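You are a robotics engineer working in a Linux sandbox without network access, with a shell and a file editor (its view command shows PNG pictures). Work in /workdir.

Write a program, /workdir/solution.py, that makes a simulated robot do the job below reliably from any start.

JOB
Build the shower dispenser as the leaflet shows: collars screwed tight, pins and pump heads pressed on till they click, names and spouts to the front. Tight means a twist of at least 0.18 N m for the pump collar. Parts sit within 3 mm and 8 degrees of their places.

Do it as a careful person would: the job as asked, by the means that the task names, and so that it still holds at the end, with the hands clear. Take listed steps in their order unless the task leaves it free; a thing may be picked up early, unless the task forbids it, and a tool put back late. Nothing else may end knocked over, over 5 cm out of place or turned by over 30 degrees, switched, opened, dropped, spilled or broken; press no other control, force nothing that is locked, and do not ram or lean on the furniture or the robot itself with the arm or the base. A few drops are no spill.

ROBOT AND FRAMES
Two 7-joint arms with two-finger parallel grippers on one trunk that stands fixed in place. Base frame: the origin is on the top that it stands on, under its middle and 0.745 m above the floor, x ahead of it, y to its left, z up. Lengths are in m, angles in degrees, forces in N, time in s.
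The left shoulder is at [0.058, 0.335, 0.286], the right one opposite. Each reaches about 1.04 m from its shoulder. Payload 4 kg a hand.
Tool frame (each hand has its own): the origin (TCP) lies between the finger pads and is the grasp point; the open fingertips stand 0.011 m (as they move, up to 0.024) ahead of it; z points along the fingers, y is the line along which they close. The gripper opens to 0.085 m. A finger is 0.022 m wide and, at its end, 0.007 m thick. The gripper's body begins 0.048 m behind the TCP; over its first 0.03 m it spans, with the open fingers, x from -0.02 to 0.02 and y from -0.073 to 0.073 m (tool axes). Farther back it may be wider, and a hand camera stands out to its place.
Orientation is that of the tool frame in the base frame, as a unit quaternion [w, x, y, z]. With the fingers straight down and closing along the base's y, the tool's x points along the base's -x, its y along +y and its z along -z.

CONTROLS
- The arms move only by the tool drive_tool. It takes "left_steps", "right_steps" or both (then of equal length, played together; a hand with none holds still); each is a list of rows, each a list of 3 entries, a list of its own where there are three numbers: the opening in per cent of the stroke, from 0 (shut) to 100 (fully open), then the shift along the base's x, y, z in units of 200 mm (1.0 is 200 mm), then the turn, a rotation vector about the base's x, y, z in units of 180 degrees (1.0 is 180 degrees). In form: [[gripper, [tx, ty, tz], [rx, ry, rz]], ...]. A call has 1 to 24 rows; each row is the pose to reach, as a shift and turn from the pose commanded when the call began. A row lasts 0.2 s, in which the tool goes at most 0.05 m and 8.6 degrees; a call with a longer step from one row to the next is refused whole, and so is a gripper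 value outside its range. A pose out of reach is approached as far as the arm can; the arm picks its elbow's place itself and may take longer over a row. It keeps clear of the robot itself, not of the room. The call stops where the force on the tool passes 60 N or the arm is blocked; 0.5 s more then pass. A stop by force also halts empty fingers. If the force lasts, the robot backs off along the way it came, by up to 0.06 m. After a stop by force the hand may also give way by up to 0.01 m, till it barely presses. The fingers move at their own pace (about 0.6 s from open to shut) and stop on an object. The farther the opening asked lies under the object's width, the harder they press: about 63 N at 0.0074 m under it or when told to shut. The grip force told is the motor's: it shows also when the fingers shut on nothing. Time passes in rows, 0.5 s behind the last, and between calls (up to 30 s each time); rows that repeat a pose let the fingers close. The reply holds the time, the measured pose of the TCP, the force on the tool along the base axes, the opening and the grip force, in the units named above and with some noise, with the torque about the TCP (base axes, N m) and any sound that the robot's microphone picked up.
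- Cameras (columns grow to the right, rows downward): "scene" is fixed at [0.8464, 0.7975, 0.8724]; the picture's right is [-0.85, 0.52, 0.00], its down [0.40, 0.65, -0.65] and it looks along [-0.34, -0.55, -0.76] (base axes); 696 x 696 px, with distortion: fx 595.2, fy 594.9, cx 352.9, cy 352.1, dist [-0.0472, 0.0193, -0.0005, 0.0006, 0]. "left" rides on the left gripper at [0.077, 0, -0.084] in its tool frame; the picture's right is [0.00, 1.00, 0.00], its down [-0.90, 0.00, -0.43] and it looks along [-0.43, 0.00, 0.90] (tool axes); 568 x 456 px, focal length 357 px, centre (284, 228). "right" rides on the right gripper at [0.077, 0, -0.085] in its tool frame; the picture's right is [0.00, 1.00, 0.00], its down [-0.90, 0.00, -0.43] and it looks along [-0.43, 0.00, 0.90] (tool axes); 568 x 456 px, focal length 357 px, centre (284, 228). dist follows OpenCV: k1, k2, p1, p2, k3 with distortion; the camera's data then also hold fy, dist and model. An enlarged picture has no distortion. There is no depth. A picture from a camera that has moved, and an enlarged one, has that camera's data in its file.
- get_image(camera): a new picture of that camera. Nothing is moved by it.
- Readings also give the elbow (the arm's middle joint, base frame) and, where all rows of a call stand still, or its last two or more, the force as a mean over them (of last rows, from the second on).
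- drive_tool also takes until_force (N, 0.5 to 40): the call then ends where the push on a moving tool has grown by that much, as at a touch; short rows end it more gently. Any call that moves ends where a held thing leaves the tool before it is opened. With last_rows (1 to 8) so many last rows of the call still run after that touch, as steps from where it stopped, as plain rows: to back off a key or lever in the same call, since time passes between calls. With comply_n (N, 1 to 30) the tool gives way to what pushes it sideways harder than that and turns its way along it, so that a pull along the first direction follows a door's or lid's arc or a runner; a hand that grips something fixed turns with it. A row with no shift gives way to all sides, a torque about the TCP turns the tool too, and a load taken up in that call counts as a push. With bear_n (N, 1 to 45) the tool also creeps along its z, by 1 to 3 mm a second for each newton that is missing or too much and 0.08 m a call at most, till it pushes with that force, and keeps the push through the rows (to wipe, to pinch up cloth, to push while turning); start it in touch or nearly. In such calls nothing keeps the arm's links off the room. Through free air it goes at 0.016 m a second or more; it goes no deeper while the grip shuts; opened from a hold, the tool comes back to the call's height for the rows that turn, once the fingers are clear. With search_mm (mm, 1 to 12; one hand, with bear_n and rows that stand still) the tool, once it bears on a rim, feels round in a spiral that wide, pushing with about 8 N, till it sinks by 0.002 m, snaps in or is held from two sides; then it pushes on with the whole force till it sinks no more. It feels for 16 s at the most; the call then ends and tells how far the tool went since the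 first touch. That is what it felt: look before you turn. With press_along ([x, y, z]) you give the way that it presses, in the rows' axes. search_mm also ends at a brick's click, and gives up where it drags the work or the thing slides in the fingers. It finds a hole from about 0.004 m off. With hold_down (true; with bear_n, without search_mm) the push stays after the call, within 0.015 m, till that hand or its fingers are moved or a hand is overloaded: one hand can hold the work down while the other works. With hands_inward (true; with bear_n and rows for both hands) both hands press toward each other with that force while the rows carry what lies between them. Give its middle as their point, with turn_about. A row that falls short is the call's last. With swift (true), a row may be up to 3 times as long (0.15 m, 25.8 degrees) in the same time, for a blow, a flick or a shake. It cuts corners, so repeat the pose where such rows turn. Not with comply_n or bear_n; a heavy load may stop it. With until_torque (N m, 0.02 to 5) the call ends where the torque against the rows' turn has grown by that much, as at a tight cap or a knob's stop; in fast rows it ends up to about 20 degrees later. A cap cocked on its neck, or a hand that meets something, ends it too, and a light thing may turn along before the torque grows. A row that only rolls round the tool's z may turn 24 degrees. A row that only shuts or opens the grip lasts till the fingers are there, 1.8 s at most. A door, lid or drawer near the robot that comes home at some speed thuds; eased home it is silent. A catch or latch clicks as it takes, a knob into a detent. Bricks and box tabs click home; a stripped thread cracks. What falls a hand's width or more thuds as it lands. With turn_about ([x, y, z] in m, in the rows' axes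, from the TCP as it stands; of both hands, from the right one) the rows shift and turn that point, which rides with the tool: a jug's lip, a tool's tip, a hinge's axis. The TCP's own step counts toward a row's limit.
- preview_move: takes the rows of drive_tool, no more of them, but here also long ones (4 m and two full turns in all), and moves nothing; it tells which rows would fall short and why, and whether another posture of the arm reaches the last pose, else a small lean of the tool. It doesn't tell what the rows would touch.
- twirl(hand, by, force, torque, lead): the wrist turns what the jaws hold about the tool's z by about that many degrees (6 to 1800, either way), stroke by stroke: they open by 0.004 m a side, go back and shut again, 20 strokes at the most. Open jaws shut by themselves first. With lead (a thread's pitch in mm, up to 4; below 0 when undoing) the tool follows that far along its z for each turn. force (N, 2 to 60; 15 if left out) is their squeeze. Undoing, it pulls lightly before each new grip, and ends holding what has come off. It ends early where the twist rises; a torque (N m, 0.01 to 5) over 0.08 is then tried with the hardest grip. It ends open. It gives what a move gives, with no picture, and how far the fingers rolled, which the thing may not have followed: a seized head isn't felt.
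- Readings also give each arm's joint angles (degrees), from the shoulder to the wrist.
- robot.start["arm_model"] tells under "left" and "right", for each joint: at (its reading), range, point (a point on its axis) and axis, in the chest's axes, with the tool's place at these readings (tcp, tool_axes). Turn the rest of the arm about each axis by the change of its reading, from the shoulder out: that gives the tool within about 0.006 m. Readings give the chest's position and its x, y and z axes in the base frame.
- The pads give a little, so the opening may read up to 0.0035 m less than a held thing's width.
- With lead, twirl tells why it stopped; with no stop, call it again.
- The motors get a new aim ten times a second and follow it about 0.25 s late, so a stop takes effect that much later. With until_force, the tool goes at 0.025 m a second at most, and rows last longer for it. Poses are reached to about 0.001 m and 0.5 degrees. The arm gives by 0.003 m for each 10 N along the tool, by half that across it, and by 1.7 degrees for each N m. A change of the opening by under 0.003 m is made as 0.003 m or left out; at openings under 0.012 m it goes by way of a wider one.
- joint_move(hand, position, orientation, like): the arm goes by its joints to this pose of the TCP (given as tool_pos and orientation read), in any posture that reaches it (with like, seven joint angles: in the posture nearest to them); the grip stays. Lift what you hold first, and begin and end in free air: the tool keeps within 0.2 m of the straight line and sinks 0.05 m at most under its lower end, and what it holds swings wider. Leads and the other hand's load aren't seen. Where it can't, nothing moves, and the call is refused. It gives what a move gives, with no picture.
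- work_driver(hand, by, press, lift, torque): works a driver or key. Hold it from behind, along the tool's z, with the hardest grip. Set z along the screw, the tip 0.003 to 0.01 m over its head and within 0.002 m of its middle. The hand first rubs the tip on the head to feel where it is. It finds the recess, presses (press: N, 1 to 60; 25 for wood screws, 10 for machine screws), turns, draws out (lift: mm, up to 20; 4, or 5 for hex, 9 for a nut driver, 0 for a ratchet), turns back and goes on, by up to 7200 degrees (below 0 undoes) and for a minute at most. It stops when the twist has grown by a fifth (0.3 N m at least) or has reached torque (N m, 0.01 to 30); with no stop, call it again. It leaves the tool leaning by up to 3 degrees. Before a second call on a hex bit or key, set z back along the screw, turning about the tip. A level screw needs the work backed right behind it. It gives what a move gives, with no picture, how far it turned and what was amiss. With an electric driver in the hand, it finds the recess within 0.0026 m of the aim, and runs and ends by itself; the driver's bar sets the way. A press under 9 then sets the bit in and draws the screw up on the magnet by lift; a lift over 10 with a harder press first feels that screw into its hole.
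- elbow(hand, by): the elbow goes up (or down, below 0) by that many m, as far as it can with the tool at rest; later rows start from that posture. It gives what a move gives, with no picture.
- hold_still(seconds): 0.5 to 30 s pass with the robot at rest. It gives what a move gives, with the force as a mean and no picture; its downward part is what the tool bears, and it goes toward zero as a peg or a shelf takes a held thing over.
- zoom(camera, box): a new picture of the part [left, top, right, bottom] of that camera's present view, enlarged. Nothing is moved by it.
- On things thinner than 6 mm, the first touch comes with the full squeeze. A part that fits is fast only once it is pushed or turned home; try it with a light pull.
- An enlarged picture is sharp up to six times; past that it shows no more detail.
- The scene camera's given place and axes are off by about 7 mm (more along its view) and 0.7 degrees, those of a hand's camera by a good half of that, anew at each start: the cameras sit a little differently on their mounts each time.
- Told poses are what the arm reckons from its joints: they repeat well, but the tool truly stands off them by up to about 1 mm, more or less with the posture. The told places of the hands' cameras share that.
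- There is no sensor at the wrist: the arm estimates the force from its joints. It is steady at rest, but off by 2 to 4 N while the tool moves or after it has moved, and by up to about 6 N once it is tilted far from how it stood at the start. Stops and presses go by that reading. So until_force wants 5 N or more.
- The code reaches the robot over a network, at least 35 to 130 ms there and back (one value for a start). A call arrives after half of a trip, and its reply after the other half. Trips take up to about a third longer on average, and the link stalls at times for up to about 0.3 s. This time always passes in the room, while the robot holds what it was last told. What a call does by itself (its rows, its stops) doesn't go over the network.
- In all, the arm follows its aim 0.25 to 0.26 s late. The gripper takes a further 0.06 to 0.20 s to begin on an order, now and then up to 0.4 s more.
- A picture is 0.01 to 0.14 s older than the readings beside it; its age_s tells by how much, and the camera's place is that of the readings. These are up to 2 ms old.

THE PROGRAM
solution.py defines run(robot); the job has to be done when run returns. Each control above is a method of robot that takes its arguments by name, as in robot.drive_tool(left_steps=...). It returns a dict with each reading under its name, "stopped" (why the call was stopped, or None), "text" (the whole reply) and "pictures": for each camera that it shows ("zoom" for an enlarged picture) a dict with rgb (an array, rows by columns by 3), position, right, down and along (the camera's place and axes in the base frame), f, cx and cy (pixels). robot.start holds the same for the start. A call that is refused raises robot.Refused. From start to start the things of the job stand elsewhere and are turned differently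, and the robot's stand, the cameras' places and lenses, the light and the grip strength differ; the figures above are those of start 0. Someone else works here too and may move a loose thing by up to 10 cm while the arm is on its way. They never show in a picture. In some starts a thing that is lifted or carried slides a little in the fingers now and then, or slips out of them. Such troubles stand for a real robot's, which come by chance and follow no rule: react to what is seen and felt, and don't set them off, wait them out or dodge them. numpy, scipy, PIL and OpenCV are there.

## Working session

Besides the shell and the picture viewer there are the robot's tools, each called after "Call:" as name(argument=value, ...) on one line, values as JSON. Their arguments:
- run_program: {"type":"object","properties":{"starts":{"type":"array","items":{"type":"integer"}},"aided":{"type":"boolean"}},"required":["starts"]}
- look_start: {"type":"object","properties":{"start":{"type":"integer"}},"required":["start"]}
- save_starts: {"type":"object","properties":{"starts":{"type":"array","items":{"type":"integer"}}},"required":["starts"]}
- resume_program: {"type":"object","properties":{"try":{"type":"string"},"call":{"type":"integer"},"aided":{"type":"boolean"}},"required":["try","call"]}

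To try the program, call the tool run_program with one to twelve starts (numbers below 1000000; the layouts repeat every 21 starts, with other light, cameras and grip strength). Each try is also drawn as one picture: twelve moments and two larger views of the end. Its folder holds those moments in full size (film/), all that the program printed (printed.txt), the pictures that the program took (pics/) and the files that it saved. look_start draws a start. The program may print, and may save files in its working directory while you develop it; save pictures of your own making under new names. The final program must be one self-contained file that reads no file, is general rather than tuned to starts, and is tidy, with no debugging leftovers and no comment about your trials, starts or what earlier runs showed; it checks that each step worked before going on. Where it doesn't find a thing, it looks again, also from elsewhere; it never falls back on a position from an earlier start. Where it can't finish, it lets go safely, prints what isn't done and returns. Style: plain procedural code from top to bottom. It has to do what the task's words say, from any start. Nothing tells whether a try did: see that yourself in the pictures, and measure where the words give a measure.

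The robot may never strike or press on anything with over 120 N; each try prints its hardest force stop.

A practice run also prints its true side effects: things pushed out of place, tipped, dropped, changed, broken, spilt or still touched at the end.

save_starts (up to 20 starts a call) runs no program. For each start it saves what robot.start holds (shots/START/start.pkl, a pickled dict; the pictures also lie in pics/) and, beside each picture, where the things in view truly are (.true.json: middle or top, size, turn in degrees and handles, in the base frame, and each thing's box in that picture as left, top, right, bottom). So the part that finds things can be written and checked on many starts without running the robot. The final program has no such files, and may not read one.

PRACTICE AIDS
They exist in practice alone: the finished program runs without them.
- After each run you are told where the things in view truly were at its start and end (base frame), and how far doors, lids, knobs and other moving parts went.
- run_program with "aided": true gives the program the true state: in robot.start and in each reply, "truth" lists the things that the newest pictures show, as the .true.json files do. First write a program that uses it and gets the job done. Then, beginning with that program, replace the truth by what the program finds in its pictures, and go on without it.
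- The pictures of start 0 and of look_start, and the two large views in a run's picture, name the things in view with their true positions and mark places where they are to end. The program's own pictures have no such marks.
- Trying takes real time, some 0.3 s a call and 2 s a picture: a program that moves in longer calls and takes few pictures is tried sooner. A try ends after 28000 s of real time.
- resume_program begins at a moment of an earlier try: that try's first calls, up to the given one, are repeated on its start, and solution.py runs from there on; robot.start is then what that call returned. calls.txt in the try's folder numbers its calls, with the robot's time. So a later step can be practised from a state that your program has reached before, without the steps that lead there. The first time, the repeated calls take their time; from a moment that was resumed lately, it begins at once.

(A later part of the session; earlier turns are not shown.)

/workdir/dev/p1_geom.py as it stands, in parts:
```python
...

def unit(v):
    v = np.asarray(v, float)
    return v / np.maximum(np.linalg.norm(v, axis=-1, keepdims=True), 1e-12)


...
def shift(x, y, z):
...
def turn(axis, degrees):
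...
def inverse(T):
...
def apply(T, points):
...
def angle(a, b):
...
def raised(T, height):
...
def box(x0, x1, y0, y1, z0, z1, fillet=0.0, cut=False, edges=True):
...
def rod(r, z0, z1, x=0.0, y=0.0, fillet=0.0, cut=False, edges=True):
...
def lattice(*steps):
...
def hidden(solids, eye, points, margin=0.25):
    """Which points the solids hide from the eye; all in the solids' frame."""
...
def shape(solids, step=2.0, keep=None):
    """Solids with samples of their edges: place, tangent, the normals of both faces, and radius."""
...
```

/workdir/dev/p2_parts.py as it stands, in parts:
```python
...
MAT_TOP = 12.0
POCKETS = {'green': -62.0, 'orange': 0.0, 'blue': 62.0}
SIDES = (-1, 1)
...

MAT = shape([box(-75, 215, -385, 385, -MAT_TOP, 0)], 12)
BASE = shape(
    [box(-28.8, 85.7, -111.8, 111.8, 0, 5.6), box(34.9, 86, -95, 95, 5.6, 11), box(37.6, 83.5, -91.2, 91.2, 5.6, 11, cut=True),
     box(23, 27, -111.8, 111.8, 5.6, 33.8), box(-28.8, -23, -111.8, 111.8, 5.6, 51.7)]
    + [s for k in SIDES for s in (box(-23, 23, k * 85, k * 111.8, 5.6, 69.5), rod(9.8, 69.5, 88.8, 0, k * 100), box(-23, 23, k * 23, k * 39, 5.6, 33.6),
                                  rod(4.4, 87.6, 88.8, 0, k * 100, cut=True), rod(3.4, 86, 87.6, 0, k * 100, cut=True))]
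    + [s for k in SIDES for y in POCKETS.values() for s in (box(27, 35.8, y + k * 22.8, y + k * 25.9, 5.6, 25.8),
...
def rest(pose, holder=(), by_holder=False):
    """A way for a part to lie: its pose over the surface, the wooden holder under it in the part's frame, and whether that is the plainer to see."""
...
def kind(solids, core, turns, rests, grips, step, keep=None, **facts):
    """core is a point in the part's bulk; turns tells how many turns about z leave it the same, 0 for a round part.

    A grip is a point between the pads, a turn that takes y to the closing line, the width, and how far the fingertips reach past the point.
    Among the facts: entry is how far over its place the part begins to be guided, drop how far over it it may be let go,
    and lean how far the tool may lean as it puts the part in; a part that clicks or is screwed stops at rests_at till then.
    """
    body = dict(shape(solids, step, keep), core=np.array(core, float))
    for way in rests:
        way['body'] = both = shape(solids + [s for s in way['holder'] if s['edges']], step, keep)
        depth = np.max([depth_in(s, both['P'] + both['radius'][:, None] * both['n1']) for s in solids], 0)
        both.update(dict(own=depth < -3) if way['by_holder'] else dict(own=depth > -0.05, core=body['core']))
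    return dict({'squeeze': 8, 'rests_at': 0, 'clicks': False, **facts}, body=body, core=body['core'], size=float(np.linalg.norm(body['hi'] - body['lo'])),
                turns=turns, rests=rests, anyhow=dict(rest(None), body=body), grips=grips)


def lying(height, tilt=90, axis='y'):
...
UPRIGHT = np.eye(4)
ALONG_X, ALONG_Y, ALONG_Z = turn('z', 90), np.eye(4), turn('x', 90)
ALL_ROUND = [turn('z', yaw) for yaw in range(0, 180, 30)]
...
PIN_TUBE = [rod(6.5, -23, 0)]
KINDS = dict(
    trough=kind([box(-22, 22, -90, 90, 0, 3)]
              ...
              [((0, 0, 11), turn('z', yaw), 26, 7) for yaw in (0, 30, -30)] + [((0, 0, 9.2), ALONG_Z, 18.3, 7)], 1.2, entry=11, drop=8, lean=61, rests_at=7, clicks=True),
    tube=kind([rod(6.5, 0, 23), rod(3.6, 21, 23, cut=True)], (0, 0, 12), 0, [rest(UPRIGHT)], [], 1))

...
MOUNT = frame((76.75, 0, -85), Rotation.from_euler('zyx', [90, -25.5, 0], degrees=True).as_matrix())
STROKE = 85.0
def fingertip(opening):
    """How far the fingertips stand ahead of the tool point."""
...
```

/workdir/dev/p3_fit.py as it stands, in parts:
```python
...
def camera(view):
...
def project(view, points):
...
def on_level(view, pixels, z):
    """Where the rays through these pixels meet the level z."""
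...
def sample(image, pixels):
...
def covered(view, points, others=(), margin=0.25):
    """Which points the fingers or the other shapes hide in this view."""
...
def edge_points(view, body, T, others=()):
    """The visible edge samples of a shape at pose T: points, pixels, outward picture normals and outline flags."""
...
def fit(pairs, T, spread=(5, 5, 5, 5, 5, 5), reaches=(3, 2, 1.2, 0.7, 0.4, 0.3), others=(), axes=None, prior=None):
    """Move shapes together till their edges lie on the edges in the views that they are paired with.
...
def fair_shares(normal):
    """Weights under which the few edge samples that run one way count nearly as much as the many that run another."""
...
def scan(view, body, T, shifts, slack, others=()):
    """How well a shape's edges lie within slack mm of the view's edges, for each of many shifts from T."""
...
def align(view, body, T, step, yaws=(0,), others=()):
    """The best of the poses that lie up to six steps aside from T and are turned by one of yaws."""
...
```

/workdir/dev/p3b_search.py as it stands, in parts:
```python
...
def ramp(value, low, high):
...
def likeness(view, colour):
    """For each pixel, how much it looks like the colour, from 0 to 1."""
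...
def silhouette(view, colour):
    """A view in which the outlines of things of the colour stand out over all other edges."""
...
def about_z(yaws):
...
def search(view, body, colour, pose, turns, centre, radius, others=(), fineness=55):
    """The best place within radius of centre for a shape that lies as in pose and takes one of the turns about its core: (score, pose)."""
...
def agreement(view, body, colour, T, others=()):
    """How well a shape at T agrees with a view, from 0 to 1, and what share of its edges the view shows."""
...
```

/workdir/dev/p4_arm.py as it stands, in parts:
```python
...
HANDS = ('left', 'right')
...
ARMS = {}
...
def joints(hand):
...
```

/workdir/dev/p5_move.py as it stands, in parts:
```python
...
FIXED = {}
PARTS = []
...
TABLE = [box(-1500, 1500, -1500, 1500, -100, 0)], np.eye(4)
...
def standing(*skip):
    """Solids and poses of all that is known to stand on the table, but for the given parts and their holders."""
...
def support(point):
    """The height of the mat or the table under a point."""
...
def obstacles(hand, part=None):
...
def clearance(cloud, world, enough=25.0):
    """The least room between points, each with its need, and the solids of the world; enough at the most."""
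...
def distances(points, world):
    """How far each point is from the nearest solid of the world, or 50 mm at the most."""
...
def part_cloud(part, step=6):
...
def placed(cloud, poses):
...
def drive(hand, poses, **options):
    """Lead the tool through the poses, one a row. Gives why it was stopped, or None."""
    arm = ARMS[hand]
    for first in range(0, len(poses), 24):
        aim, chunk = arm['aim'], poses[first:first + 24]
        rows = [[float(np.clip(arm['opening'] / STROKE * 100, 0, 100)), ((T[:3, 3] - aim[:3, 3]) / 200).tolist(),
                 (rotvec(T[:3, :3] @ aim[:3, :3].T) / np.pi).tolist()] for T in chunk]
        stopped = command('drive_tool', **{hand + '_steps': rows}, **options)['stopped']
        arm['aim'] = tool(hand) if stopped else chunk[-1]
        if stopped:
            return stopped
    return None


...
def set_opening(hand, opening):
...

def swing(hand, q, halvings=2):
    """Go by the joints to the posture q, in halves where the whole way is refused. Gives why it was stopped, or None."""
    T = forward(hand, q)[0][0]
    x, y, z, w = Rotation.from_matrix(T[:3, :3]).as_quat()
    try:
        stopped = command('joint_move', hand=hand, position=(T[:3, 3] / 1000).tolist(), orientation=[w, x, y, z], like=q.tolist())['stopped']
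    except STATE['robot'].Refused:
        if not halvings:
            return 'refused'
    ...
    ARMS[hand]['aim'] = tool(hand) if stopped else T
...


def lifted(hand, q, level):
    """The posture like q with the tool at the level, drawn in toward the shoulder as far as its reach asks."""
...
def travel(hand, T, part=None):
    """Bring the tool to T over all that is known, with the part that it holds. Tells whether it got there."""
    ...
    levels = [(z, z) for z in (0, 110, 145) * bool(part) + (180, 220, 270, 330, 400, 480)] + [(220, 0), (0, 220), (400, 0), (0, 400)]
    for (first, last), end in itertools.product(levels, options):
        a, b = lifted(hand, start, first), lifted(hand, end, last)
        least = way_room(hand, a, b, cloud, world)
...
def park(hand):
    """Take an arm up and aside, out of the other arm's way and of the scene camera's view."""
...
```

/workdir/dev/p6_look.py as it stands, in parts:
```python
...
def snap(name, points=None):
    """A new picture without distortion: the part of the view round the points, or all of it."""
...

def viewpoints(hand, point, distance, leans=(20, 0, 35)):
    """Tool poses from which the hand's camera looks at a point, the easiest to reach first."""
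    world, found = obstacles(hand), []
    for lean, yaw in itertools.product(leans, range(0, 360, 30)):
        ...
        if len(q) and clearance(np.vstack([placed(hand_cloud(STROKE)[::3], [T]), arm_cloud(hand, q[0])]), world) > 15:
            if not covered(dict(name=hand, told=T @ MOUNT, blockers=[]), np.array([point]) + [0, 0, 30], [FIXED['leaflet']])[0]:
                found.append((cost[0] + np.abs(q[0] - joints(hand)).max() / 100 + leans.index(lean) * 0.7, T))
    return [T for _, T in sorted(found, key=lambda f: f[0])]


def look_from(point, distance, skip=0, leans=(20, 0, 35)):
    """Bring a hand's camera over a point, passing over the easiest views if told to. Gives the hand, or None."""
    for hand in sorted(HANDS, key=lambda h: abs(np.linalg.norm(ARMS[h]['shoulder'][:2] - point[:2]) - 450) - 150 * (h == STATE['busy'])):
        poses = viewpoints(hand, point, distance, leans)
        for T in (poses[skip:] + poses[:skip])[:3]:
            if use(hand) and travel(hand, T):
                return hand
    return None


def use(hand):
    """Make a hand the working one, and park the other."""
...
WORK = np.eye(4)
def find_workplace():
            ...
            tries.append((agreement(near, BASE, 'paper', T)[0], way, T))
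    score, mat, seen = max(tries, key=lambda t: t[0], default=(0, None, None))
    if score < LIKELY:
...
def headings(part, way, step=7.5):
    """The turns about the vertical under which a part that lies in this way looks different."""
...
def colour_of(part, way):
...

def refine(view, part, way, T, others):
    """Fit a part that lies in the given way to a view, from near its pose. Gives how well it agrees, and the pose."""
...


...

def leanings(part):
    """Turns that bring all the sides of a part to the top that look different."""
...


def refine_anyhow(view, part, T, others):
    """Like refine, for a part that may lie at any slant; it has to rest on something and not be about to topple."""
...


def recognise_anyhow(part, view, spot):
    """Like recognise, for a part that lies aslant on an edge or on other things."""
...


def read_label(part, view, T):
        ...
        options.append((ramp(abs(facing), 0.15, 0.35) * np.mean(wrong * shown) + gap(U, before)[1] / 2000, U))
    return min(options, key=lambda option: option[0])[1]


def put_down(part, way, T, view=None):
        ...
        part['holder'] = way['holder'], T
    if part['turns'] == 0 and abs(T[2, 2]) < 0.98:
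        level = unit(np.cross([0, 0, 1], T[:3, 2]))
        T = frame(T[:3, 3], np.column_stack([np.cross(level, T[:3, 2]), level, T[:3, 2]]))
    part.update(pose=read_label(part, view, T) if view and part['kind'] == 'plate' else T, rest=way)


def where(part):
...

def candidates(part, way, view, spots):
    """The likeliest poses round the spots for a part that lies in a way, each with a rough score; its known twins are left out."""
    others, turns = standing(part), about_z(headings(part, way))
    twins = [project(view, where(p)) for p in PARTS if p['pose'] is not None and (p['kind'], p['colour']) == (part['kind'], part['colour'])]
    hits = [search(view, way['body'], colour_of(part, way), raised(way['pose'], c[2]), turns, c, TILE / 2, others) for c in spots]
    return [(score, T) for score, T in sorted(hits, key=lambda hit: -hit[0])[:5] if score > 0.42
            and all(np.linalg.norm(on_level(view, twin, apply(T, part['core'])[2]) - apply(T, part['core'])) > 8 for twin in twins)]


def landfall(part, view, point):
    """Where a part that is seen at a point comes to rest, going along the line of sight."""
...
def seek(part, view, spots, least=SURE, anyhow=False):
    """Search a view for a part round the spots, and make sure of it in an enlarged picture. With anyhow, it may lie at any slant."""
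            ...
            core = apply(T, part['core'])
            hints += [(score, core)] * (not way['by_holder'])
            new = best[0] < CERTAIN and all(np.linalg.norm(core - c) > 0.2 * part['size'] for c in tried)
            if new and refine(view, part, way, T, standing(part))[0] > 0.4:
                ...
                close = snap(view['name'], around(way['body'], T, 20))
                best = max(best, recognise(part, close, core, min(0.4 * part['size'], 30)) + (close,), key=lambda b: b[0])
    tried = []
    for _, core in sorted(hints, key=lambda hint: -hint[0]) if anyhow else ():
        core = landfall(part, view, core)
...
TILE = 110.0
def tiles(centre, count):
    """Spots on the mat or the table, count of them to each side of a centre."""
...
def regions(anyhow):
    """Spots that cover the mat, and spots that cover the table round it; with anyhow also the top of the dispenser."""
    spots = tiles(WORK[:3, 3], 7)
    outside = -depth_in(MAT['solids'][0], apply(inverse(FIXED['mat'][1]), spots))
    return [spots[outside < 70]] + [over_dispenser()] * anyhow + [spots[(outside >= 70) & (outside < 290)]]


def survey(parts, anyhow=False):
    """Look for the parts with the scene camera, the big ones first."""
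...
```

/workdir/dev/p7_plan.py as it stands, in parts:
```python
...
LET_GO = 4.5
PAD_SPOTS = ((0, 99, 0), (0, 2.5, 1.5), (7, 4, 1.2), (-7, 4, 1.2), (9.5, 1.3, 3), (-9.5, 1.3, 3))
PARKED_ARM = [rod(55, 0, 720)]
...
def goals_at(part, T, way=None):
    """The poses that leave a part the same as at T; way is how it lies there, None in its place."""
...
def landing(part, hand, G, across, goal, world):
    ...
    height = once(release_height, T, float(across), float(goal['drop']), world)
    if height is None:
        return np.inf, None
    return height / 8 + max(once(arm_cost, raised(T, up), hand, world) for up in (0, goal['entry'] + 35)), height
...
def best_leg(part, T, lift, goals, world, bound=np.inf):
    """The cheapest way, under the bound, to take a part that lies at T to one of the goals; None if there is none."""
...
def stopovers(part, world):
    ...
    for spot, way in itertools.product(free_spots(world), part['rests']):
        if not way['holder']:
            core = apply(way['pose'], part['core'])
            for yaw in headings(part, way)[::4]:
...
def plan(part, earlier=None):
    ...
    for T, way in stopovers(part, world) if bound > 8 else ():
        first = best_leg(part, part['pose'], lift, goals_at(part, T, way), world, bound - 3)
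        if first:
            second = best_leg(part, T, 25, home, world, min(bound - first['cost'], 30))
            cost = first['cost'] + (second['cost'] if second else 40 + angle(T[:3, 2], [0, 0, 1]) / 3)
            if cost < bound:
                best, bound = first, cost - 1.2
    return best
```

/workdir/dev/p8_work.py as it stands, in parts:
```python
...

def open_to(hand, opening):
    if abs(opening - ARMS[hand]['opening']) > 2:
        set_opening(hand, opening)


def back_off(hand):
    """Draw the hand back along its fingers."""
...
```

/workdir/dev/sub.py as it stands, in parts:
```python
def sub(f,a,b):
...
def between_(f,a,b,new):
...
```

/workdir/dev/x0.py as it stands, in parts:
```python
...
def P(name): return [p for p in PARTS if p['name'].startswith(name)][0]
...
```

View /workdir/m.png

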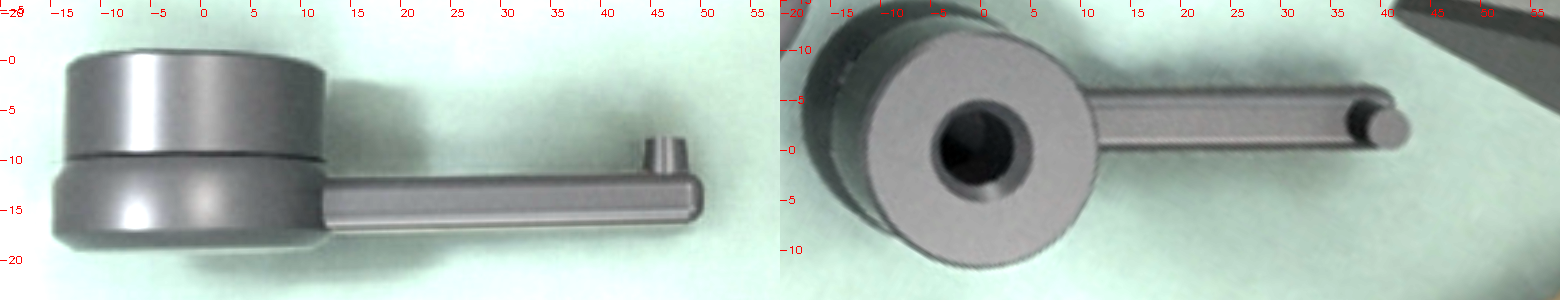

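```bash
cd /workdir; mkdir -p dev/bak020; cp dev/p*.py dev/bak020/; cat > dev/e1.py <<'E'
import sys;sys.path.insert(0,'dev');from sub import *
f='dev/p2_parts.py'
sub(f,"MAT = shape([box(-75, 215, -385, 385, -MAT_TOP, 0)], 12)\n","MAT = shape([box(-75, 215, -385, 385, -MAT_TOP, 0)], 12)\nMAT_RIM = shape(MAT['solids'], 3)\nTABLE_FRONT = 260.0\n")
sub(f,"    return dict({'squeeze': 8, 'rests_at': 0, 'clicks': False, **facts}, body=body,","    return dict({'squeeze': 8, 'rests_at': 0, 'clicks': False, 'detail': body, **facts}, body=body,")
sub(f,"a part that clicks or is screwed stops at rests_at till then.\n","a part that clicks or is screwed stops at rests_at till then.\n    detail is its shape with edges that are too many or too alike to fit it by.\n")
between_(f,"KINDS = dict(","    tube=kind(",'''GRID = [box(-18, 18, -86, 86, 15, 21)] + [box(k * 15, k * 18, -86, 86, 0, 15) for k in SIDES]
SLOTS = [box(-15, 15, y - 2.8, y + 2.8, 15, 21, cut=True) for y in np.linspace(-79.3, 79.3, 18)]
KINDS = dict(
    trough=kind([box(-22, 22, -90, 90, 0, 3)]
                + [s for k in SIDES for s in (box(k * 19, k * 22, -90, 90, 3, 16), box(-19, 19, k * 87, k * 90, 3, 16))],
                (0, 0, 8), 2, [rest(UPRIGHT), lying(16, 180), lying(22), lying(90, 90, 'x')],
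                [((k * 20.5, y, 12), ALONG_X, 3, 4) for y in (12, -12, 35, -35, 60, -60) for k in SIDES]
                + [((x, y, 8), line, across, 4) for x, line, across in ((0, ALONG_X, 44), (14, ALONG_Z, 16), (-14, ALONG_Z, 16)) for y in (0, 72, -72)],
                3, entry=6, drop=3, lean=16),
    grid=kind(GRID + [SLOTS[k] for k in (0, 1, 6, 11, 16, 17)], (0, 0, 15), 2, [rest(UPRIGHT), lying(21, 180), lying(18), lying(86, 90, 'x')],
              [((0, y, 16), ALONG_X, 36, 4) for y in (0, 20, -20, 42, -42, 62, -62)]
              + [((x, y, 8), ALONG_X, 36, 4) for x in [0] for y in (0, 70, -70)]
              + [((k * 11, y, 10.5), ALONG_Z, 21, 4) for k in SIDES for y in (0, 70, -70)], 3, entry=13, drop=9, lean=16, detail=shape(GRID + SLOTS, 3)),
    plate=kind([box(-2.5, 2.5, -22, 22, 0, 30, 0.8)], (0, 0, 18), 1,
               [rest(UPRIGHT, [box(i * 2.9, i * 8, k * 11, k * 19, 0, 9, edges=False) for i in SIDES for k in SIDES]), lying(2.5), lying(22, 90, 'x')],
               [((0, y, z), ALONG_X, 5, 4) for y, z in ((0, 25), (0, 5), (17, 15), (-17, 15))] + [((0, 0, z), ALONG_Y, 44, 4) for z in (24, 15, 6)]
               + [((0, y, 15), ALONG_Z, 30, 4) for y in (0, 14, -14)], 1.2, entry=22, drop=8, lean=76),
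    bottle=kind([box(-22, 22, -22, 22, 0, 82, 2.5), rod(11, 82, 103.2), rod(7.5, 102, 103.2, cut=True)], (0, 0, 45), 4, [rest(UPRIGHT), lying(22)],
                [((0, 0, z), line, across, 12) for z, across in ((68, 44), (52, 44), (16, 44)) for line in (ALONG_X, ALONG_Y)],
                2, lambda P: (np.hypot(P[:, 0], P[:, 1]) > 14) | (P[:, 2] > 88), entry=64, drop=3, lean=46, squeeze=5),
    bar=kind([box(-17.9, 17.9, -111.9, 111.9, 0, 5.9)] + [rod(13.4, 4.9, 5.9, 0, y, cut=True) for y in POCKETS.values()]
             + [rod(4.5, 4.9, 5.9, 0, k * 100, cut=True) for k in SIDES], (0, 0, 3), 2,
             [rest(shift(0, 0, 10), [box(-20, 20, k * 79, k * 87, -10, 0, edges=False) for k in SIDES]), rest(UPRIGHT)],
             [((0, y, 3), ALONG_X, 36, 3.5) for y in (0, 31, -31, 85, -85)] + [((k * 12, 0, 3), ALONG_Z, 6, 4) for k in SIDES], 2.5, entry=22, drop=4, lean=16),
    pin=kind([rod(7.5, 0, 11), rod(6, 11, 12.5), rod(3, -20, 0, fillet=1)], (0, 0, 6), 0,
             [rest(shift(0, 0, 23), PIN_TUBE), lying(7.5), lying(12.5, 180)],
             [((0, 0, z), line, across, 4.5) for z, across in ((6, 15), (8, 15), (-12, 6)) for line in ALL_ROUND] + [((0, 0, -3.7), ALONG_Z, 32.5, 4.5)],
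             1, entry=21, drop=10, lean=61, rests_at=7, clicks=True),
    pump=kind([rod(10.5, 0, 1.3), rod(6, 1.3, 20, fillet=0.8), rod(3.5, 20, 31, fillet=1), rod(7, -29, 0), rod(5, -35, -29, edges=False), rod(2.5, -96, -29)],
              (0, 0, 10), 0, [rest(shift(0, 0, 98), [rod(11.1, -98, 0)], True), lying(10.5, 85.2)],
              [((0, 0, z), line, across, 8) for z, across in ((12, 12), (-15, 14)) for line in ALL_ROUND] + [((0, 0, z), ALONG_Y, 5, 4) for z in (-52, -82)],
              1.5, lambda P: np.abs(P[:, 2] + 33.5) > 5, entry=96, drop=12, lean=61),
    collar=kind([rod(14.5, 0, 19), rod(13.3, 19, 20), rod(6.4, 17, 20, cut=True), rod(11.8, 0, 17, cut=True)], (0, 0, 12), 0,
                [rest(UPRIGHT), lying(20, 180), lying(14.5)], [((0, 0, 11), line, 29, 7) for line in ALL_ROUND] + [((0, 0, 10), ALONG_Z, 20, 7)],
                1.2, entry=46, drop=10, lean=61, rests_at=7),
    head=kind([rod(12, 0, 10), rod(13, 10, 18.3, fillet=2.5), box(0, 50, -3.4, 3.4, 12.3, 16.8, 1), rod(2.2, 8.3, 12.3, 46.5, edges=False), rod(5, 0, 1.3, cut=True)],
              (0, 0, 11), 1, [rest(UPRIGHT), lying(18.3, 180), lying(13, 90, 'x'), lying(13, -90, 'x')],
              [((0, 0, 11), turn('z', yaw), 26, 7) for yaw in (0, 30, -30)]
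              + [((0, 0, 9.2), ALONG_Z, 18.3, 7), ((18.5, 0, 14.5), ALONG_X, 63, 5), ((31, 0, 14.5), ALONG_Y, 6.8, 4), ((31, 0, 14.5), ALONG_Z, 4.5, 4)],
              1.2, entry=11, drop=8, lean=61, rests_at=7, clicks=True),
''')
sub(f,"[((x, y, 8), ALONG_X, 36, 4) for x in [0] for y in (0, 70, -70)]","[((0, y, 8), ALONG_X, 36, 4) for y in (0, 70, -70)]")
sub(f,"[((0, 0, z), line, across, 12) for z, across in ((68, 44), (52, 44), (16, 44)) for line in (ALONG_X, ALONG_Y)]","[((0, 0, z), line, 44, 12) for z in (68, 52, 16) for line in (ALONG_X, ALONG_Y)]")

f='dev/p6_look.py'
between_(f,"def refine(view","def leanings",'''def rating(view, part, way, T, others):
    """How well a part that lies in a way at T agrees with a view, and what share of it the view shows."""
    score, shown = agreement(view, way['body'], colour_of(part, way), T, others)
    ring = unit(lattice((-2, -1, 1, 2), (-2, -1, 1, 2), [0]))
    if way['by_holder']:
        score *= 1 - 0.5 * sample(likeness(view, 'wood'), project(view, apply(T, 4 * ring + [0, 0, 5]))).mean()
    if part['kind'] == 'head' and T[2, 2] > 0.8:
        middle, rim = (np.median(sample(view['rgb'], project(view, apply(T, r * ring + [0, 0, 18])))) + 6 for r in (2, 8))
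        score *= 0.7 + 0.3 * ramp(middle / rim, 0.55, 0.75)
    if part['colour'] == 'white' and way is part['anyhow']:
        inner = apply(T, 0.7 * part['body']['P'][::5] + 0.3 * part['core'])
        score *= ramp(sample(likeness(view, 'white'), project(view, inner)).mean(), 0.2, 0.6)
    return score, shown


def doubt(view, part, T):
    """What it takes off a part's agreement at T that the view shows other, known things there."""
    rest_of_kit = [p for p in PARTS if p is not part and p['pose'] is not None]
    core, others = apply(T, part['core']), standing(part)
    for twin in rest_of_kit:
        if (twin['kind'], twin['colour']) == (part['kind'], part['colour']) and np.linalg.norm(on_level(view, project(view, where(twin)), core[2]) - core) < 8:
            return 1.0
    if part['name'] not in view['like']:
        shapes = [(BASE, WORK), (MAT_RIM, FIXED['mat'][1])] + [(p['detail'], p['pose']) for p in rest_of_kit]
        view['like'][part['name']] = [np.vstack(column) for column in zip(*(edge_points(view, body, U, others)[1:3] for body, U in shapes))]
    known, known_normal = view['like'][part['name']]
    pixels, normal = edge_points(view, part['body'], T, others)[1:3]
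    scale, apart = view['f'] / np.linalg.norm(core - camera(view)[:3, 3]), pixels[:, None] - known
    same = (np.abs((apart * known_normal).sum(2)) < scale + 0.5) & (np.linalg.norm(apart, axis=2) < 2.2 * scale + 1) & (np.abs(normal @ known_normal.T) > 0.9)
    return 0.5 * max(np.average(same.any(1), weights=fair_shares(normal)) - 0.1, 0) if len(pixels) else 1.0


def leeway(part, way, T):
    """How far a fit may shift and turn a part that lies in a way."""
    lean = 4 if part['turns'] == 0 and abs(T[2, 2]) < 0.9 else 0.2
    return (5, 5, 6, 6, 6, 6) if way is part['anyhow'] else (5, 5, 0.4 if part['size'] > 100 else 0.1, lean, lean, 8)


def refine(view, part, way, T, others):
    """Fit a part that lies in the given way to a view, from near its pose. Gives how well it agrees, and the pose."""
    body, spread, reaches = way['body'], leeway(part, way, T), (1.2, 0.9, 0.6, 0.4)
    if way is part['anyhow']:
        rough = [(silhouette(view, part['colour']), body)]
        for reach in np.geomspace(part['size'] / 14, 1.2, 4):
            T = fit(rough, T, spread, (reach, reach), others)[0]
    else:
        yaws = np.arange(-4, 5) * np.clip(200 / part['size'], 1, 2) if len(headings(part, way)) > 1 else (0,)
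        T, reaches = align(view, body, T, max(part['size'] / 220, 0.5), yaws, others), (1.6,) + reaches
    T = fit([(view, body)], T, spread, reaches, others)[0]
    score, shown = rating(view, part, way, T, others)
    return score * ramp(shown, 0.15, 0.62), T


def recognise(part, view, spot, radius):
    """How a part lies that a view shows within radius of a spot: how well it agrees, the way of lying, and the pose."""
    others, best, pixel = standing(part), (0.0, None, None), project(view, spot)
    cloud, step = part_cloud(part), 2.5 if part['turns'] == 2 else 7.5
    firm = standing(*[p for p in PARTS if not p['done']])
    for way, level in itertools.product(part['rests'], (MAT_TOP, 0.0)):
        pose = raised(way['pose'], level)
        centre = on_level(view, pixel, apply(pose, part['core'])[2]) + (apply(pose, way['body']['core']) - apply(pose, part['core']))
        if level in [support(centre + d) for d in radius * lattice(SIDES, SIDES, [0])]:
            score, T = search(view, way['body'], colour_of(part, way), pose, about_z(headings(part, way, step)), centre, radius, others, 120)
            if score > 0.35:
                score, T = refine(view, part, way, T, others)
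                points = placed(cloud, [T])
                score -= 0.04 * (way is not part['rests'][0]) + 0.2 * (level > support(apply(T, part['core']))) + 0.07 * (clearance(points, others) < -4)
                if score > max(best[0], 0.4) and clearance(points, firm) > -4:
                    best = max(best, (score - doubt(view, part, T), way, T), key=first)
    return best


''')
between_(f,"def refine_anyhow","def recognise_anyhow",'''def unsteady(part, T, others):
    """How far a part at T floats over what is under it, and what its not resting there takes off its agreement."""
    points = apply(T, part_cloud(part, 3 + part['size'] / 60)[:, :3])
    apart = distances(points, others + [TABLE])
    feet = points[apart < max(apart.min(), 0) + 4, :2] - apply(T, part['core'])[:2]
    overhang = -(feet @ unit(lattice(range(-2, 3), range(-2, 3))).T).max(0).min()
    return apart.min(), 0.2 * ramp(overhang, 3, 12)


def refine_anyhow(view, part, T, others):
    """Like refine, for a part that may lie at any slant; it has to rest on something and not be about to topple."""
    score, T = refine(view, part, part['anyhow'], T, others)
    floating = unsteady(part, T, others)[0]
    T = shift(*unit(T[:3, 3] - camera(view)[:3, 3]) * np.clip(floating, -10, 10)) @ T
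    return score - 0.07 - 0.2 * ramp(abs(floating), 5, 20) - unsteady(part, T, others)[1] - (doubt(view, part, T) if score > 0.45 else 0), T


def weigh(views, part, way, T):
    """Fit a part that lies in a way to views from two sides. Gives how well it agrees with them, the way and the pose."""
    if way is None:
        return 0.0, None, None
    body, others, less = way['body'], standing(part), 0.03 * (way is not part['rests'][0])
    if way is part['anyhow']:
        shifts = np.vstack([np.outer(range(-30, 31), unit(apply(T, part['core']) - camera(view)[:3, 3])) for view in views])
        T = shift(*shifts[sum(scan(view, body, T, shifts, 1, others) for view in views).argmax()]) @ T
    T = fit([(view, body) for view in views], T, leeway(part, way, T), (2.5, 2, 1.6, 1.2, 0.9, 0.6, 0.4), others)[0]
    if way is part['anyhow']:
        less = 0.06 + 0.2 * ramp(abs(unsteady(part, T, others)[0]), 5, 15)
    scores, shown = np.array([rating(view, part, way, T, others) for view in views]).T
    scores -= [doubt(view, part, T) for view in views]
    return scores @ shown / max(shown.sum(), 0.01) * ramp(shown.max(), 0.15, 0.55) - less, way, T


''')
sub(f,"""    if part['turns'] == 0 and abs(T[2, 2]) < 0.98:
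        level = unit(np.cross([0, 0, 1], T[:3, 2]))
""","""    if part['turns'] == 0:
        level = unit(np.cross([0, 0, 1] if abs(T[2, 2]) < 0.98 else -WORK[:3, 0], T[:3, 2]))
""")
between_(f,"def candidates","def landfall",'''def candidates(part, way, view, spots):
    """The likeliest poses round the spots for a part that lies in a way, each with a rough score."""
    others, turns = standing(part), about_z(headings(part, way))
    hits = [search(view, way['body'], colour_of(part, way), raised(way['pose'], c[2]), turns, c, TILE / 2, others) for c in spots]
    hits = [(score - doubt(view, part, T), T) for score, T in sorted(hits, key=first, reverse=True)[:9]
            if score > 0.42 and apply(inverse(WORK) @ T, part['core'])[0] < TABLE_FRONT]
    return [hit for hit in sorted(hits, key=first, reverse=True)[:5] if hit[0] > 0.38]


''')
sub(f,"    for _, core in sorted(hints, key=lambda hint: -hint[0]) if anyhow else ():","    for _, core in sorted(hints, key=first, reverse=True) if anyhow else ():")
sub(f,"            hints += [(score, core)] * (not way['by_holder'])\n","            hints += [(score - np.linalg.norm(core - part['lost_near']) / 2000, core)] if anyhow and not way['by_holder'] else []\n")
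sub(f,"    spots = tiles(WORK[:3, 3], 7)\n","    spots = tiles(WORK[:3, 3], 7)\n    spots = spots[apply(inverse(WORK), spots)[:, 0] < TABLE_FRONT + 60]\n")
between_(f,"def survey","@@@END",'') if 0 else None
s=open(f).read();s=s[:s.index('def survey')]+'''def overview():
    """The scene camera's view of the workplace, with the arms out of the way."""
    for hand in HANDS:
        park(hand)
    return snap('scene', apply(WORK, lattice((-250, 220), (-560, 420), [0])))


def survey(parts):
    """Look for the parts with the scene camera, the big ones first."""
    view = overview()
    for spots in regions(False):
        for part in sorted(parts, key=lambda p: -np.prod(p['body']['hi'] - p['body']['lo']) * (1 + 9 * (p['kind'] == 'bottle'))):
            if part['pose'] is None:
                seek(part, view, spots)
''';s=s.replace("key=lambda b: b[0]","key=first").replace("key=lambda t: t[0]","key=first").replace("key=lambda option: option[0]","key=first").replace("sorted(found, key=lambda f: f[0])","sorted(found, key=first)");open(f,'w').write(s)
sub(f,"""            if not covered(dict(name=hand, told=T @ MOUNT, blockers=[]), np.array([point]) + [0, 0, 30], [FIXED['leaflet']])[0]:
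                found.append((cost[0] + np.abs(q[0] - joints(hand)).max() / 100 + leans.index(lean) * 0.7, T))
""","""            eye = dict(name=hand, told=T @ MOUNT, blockers=[])
            if not covered(eye, np.array([point]) + [0, 0, 30], [FIXED['leaflet']])[0]:
                blocked = covered(eye, apply(part['pose'], part['body']['P']), standing(part)).mean() if part else 0
                found.append((cost[0] + np.abs(q[0] - joints(hand)).max() / 100 + leans.index(lean) * 0.7 + 6 * blocked, T))
""")
sub(f,'''def viewpoints(hand, point, distance, leans=(20, 0, 35)):
    """Tool poses from which the hand's camera looks at a point, the easiest to reach first."""
    world, found = obstacles(hand), []''','''def viewpoints(hand, point, distance, part):
    """Tool poses from which the hand's camera looks at a point, the easiest to reach first; a part there should not be hidden."""
    world, found, leans = obstacles(hand), [], (20, 0, 35)''')
sub(f,"def look_from(point, distance, skip=0, leans=(20, 0, 35)):","def look_from(point, distance, skip=0, part=None):")
sub(f,"viewpoints(hand, point, distance, leans)","viewpoints(hand, point, distance, part)")
sub(f,"            if use(hand) and travel(hand, T):\n","            if use(hand) and travel(hand, T):\n                open_to(hand, STROKE)\n")

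sub('dev/p1_geom.py',"def unit(v):",'''def first(row):
    return row[0]


def unit(v):''')
sub('dev/p5_move.py',"def swing(",'''def open_to(hand, opening):
    if abs(opening - ARMS[hand]['opening']) > 2:
        set_opening(hand, opening)


def swing(''')
sub('dev/p5_move.py',"    for first in range(0, len(poses), 24):\n        aim, chunk = arm['aim'], poses[first:first + 24]","    for row in range(0, len(poses), 24):\n        aim, chunk = arm['aim'], poses[row:row + 24]")
sub('dev/p5_move.py',"""    for (first, last), end in itertools.product(levels, options):
        a, b = lifted(hand, start, first), lifted(hand, end, last)""","""    for (up, down), end in itertools.product(levels, options):
        a, b = lifted(hand, start, up), lifted(hand, end, down)""")

f='dev/p7_plan.py'
sub(f,"(0, 2.5, 1.5), ","(0, 2.5, 1.5), (0, 1.6, 2.2), ")
sub(f,"    if height is None:\n        return np.inf, None","    if height is None or part['clicks'] and not goal['way'] and apply(G, [0, 0, fingertip(across)])[0] > 25:\n        return np.inf, None")
sub(f,"        if not way['holder']:\n","        if placed(cloud, [way['pose']])[:, 2].min() < 1:\n")
sub(f,"""        first = best_leg(part, part['pose'], lift, goals_at(part, T, way), world, bound - 3)
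        if first:
            second = best_leg(part, T, 25, home, world, min(bound - first['cost'], 30))
            cost = first['cost'] + (second['cost'] if second else 40 + angle(T[:3, 2], [0, 0, 1]) / 3)
            if cost < bound:
                best, bound = first, cost - 1.2""","""        leg = best_leg(part, part['pose'], lift, goals_at(part, T, way), world, bound - 3)
        if leg:
            onward = best_leg(part, T, 25, home, world, min(bound - leg['cost'], 30))
            cost = leg['cost'] + (onward['cost'] if onward else 40 + angle(T[:3, 2], [0, 0, 1]) / 3)
            if cost < bound:
                best, bound = leg, cost - 1.2""")
E
python dev/e1.py; cat dev/sub.py; grep -n "first" dev/p4_arm.py dev/p3*.py dev/p5_move.py | grep -v '"""'
```

```text
def sub(f,a,b):
    f='/workdir/dev/'+f;s=open(f).read(); assert s.count(a)==1,(f,a,s.count(a)); open(f,'w').write(s.replace(a,b))
def between_(f,a,b,new):
    f='/workdir/dev/'+f;s=open(f).read();i=s.index(a);j=s.index(b,i) if b else len(s);open(f,'w').write(s[:i]+new+s[j:])
dev/p4_arm.py:77:    first = np.arctan2(R[:, 1, 2], R[:, 0, 2])
dev/p4_arm.py:80:    angles = np.degrees(np.column_stack([first, middle, both - first]))
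dev/p5_move.py:106:    for first in range(0, len(poses), 24):
dev/p5_move.py:107:        aim, chunk = arm['aim'], poses[first:first + 24]
dev/p5_move.py:183:    for (first, last), end in itertools.product(levels, options):
dev/p5_move.py:184:        a, b = lifted(hand, start, first), lifted(hand, end, last)Traceback (most recent call last):
  File "/workdir/dev/e1.py", line 3, in <module>
    sub(f,"MAT = shape([box(-75, 215, -385, 385, -MAT_TOP, 0)], 12)\n","MAT = shape([box(-75, 215, -385, 385, -MAT_TOP, 0)], 12)\nMAT_RIM = shape(MAT['solids'], 3)\nTABLE_FRONT = 260.0\n")
    ~~~^^^^^^^^^^^^^^^^^^^^^^^^^^^^^^^^^^^^^^^^^^^^^^^^^^^^^^^^^^^^^^^^^^^^^^^^^^^^^^^^^^^^^^^^^^^^^^^^^^^^^^^^^^^^^^^^^^^^^^^^^^^^^^^^^^^^^^^^^^^^^^^^^^^^^^^^^^^^^^^^^^^^^^^^^^^^^^^^^^^^^
  File "/workdir/dev/sub.py", line 2, in sub
    f='/workdir/dev/'+f;s=open(f).read(); assert s.count(a)==1,(f,a,s.count(a)); open(f,'w').write(s.replace(a,b))
                          ~~~~^^^
FileNotFoundError: [Errno 2] No such file or directory: '/workdir/dev/dev/p2_parts.py'
```

```bash
cd /workdir; ls; ls dev; wc -l dev/p*.py
```

```text
dev
leaf.png
m.png
m1.png
ov.py
ov1.png
ov2.png
ov3.png
pics
rect.py
runs
shots
solution.py
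start0
a.py
b.py
ba.py
bak020
base.pkl
base2.pkl
build.py
d1.py
d2.py
d3.py
d4.py
d5.py
dv.py
e1.py
eye21.pkl
fl.sh
g1.py
g2.py
g3.py
g4.py
g5.py
gd.py
gf.py
gfeat.pkl
ghosts.pkl
lg.sh
m1.py
m10.py
m11.py
m12.py
m13.py
m14.py
m2.py
m3.py
m4.py
m5.py
m6.py
m7.py
m8.py
m9.py
mini.py
mkres.py
mont.py
odd.sh
ov.py
p0_head.py
p1_geom.py
p2_parts.py
p3_fit.py
p3b_search.py
p4_arm.py
p5_move.py
p6_look.py
p7_plan.py
p8_work.py
p9_run.py
sol_019.py
sub.py
t1.py
tp.py
tp2.py
x0.py
x1.py
x2.py
x3.py
xs.py
    8 dev/p0_head.py
  207 dev/p1_geom.py
  133 dev/p2_parts.py
  164 dev/p3_fit.py
  132 dev/p3b_search.py
  113 dev/p4_arm.py
  203 dev/p5_move.py
  352 dev/p6_look.py
  180 dev/p7_plan.py
  418 dev/p8_work.py
   90 dev/p9_run.py
 2000 total
```

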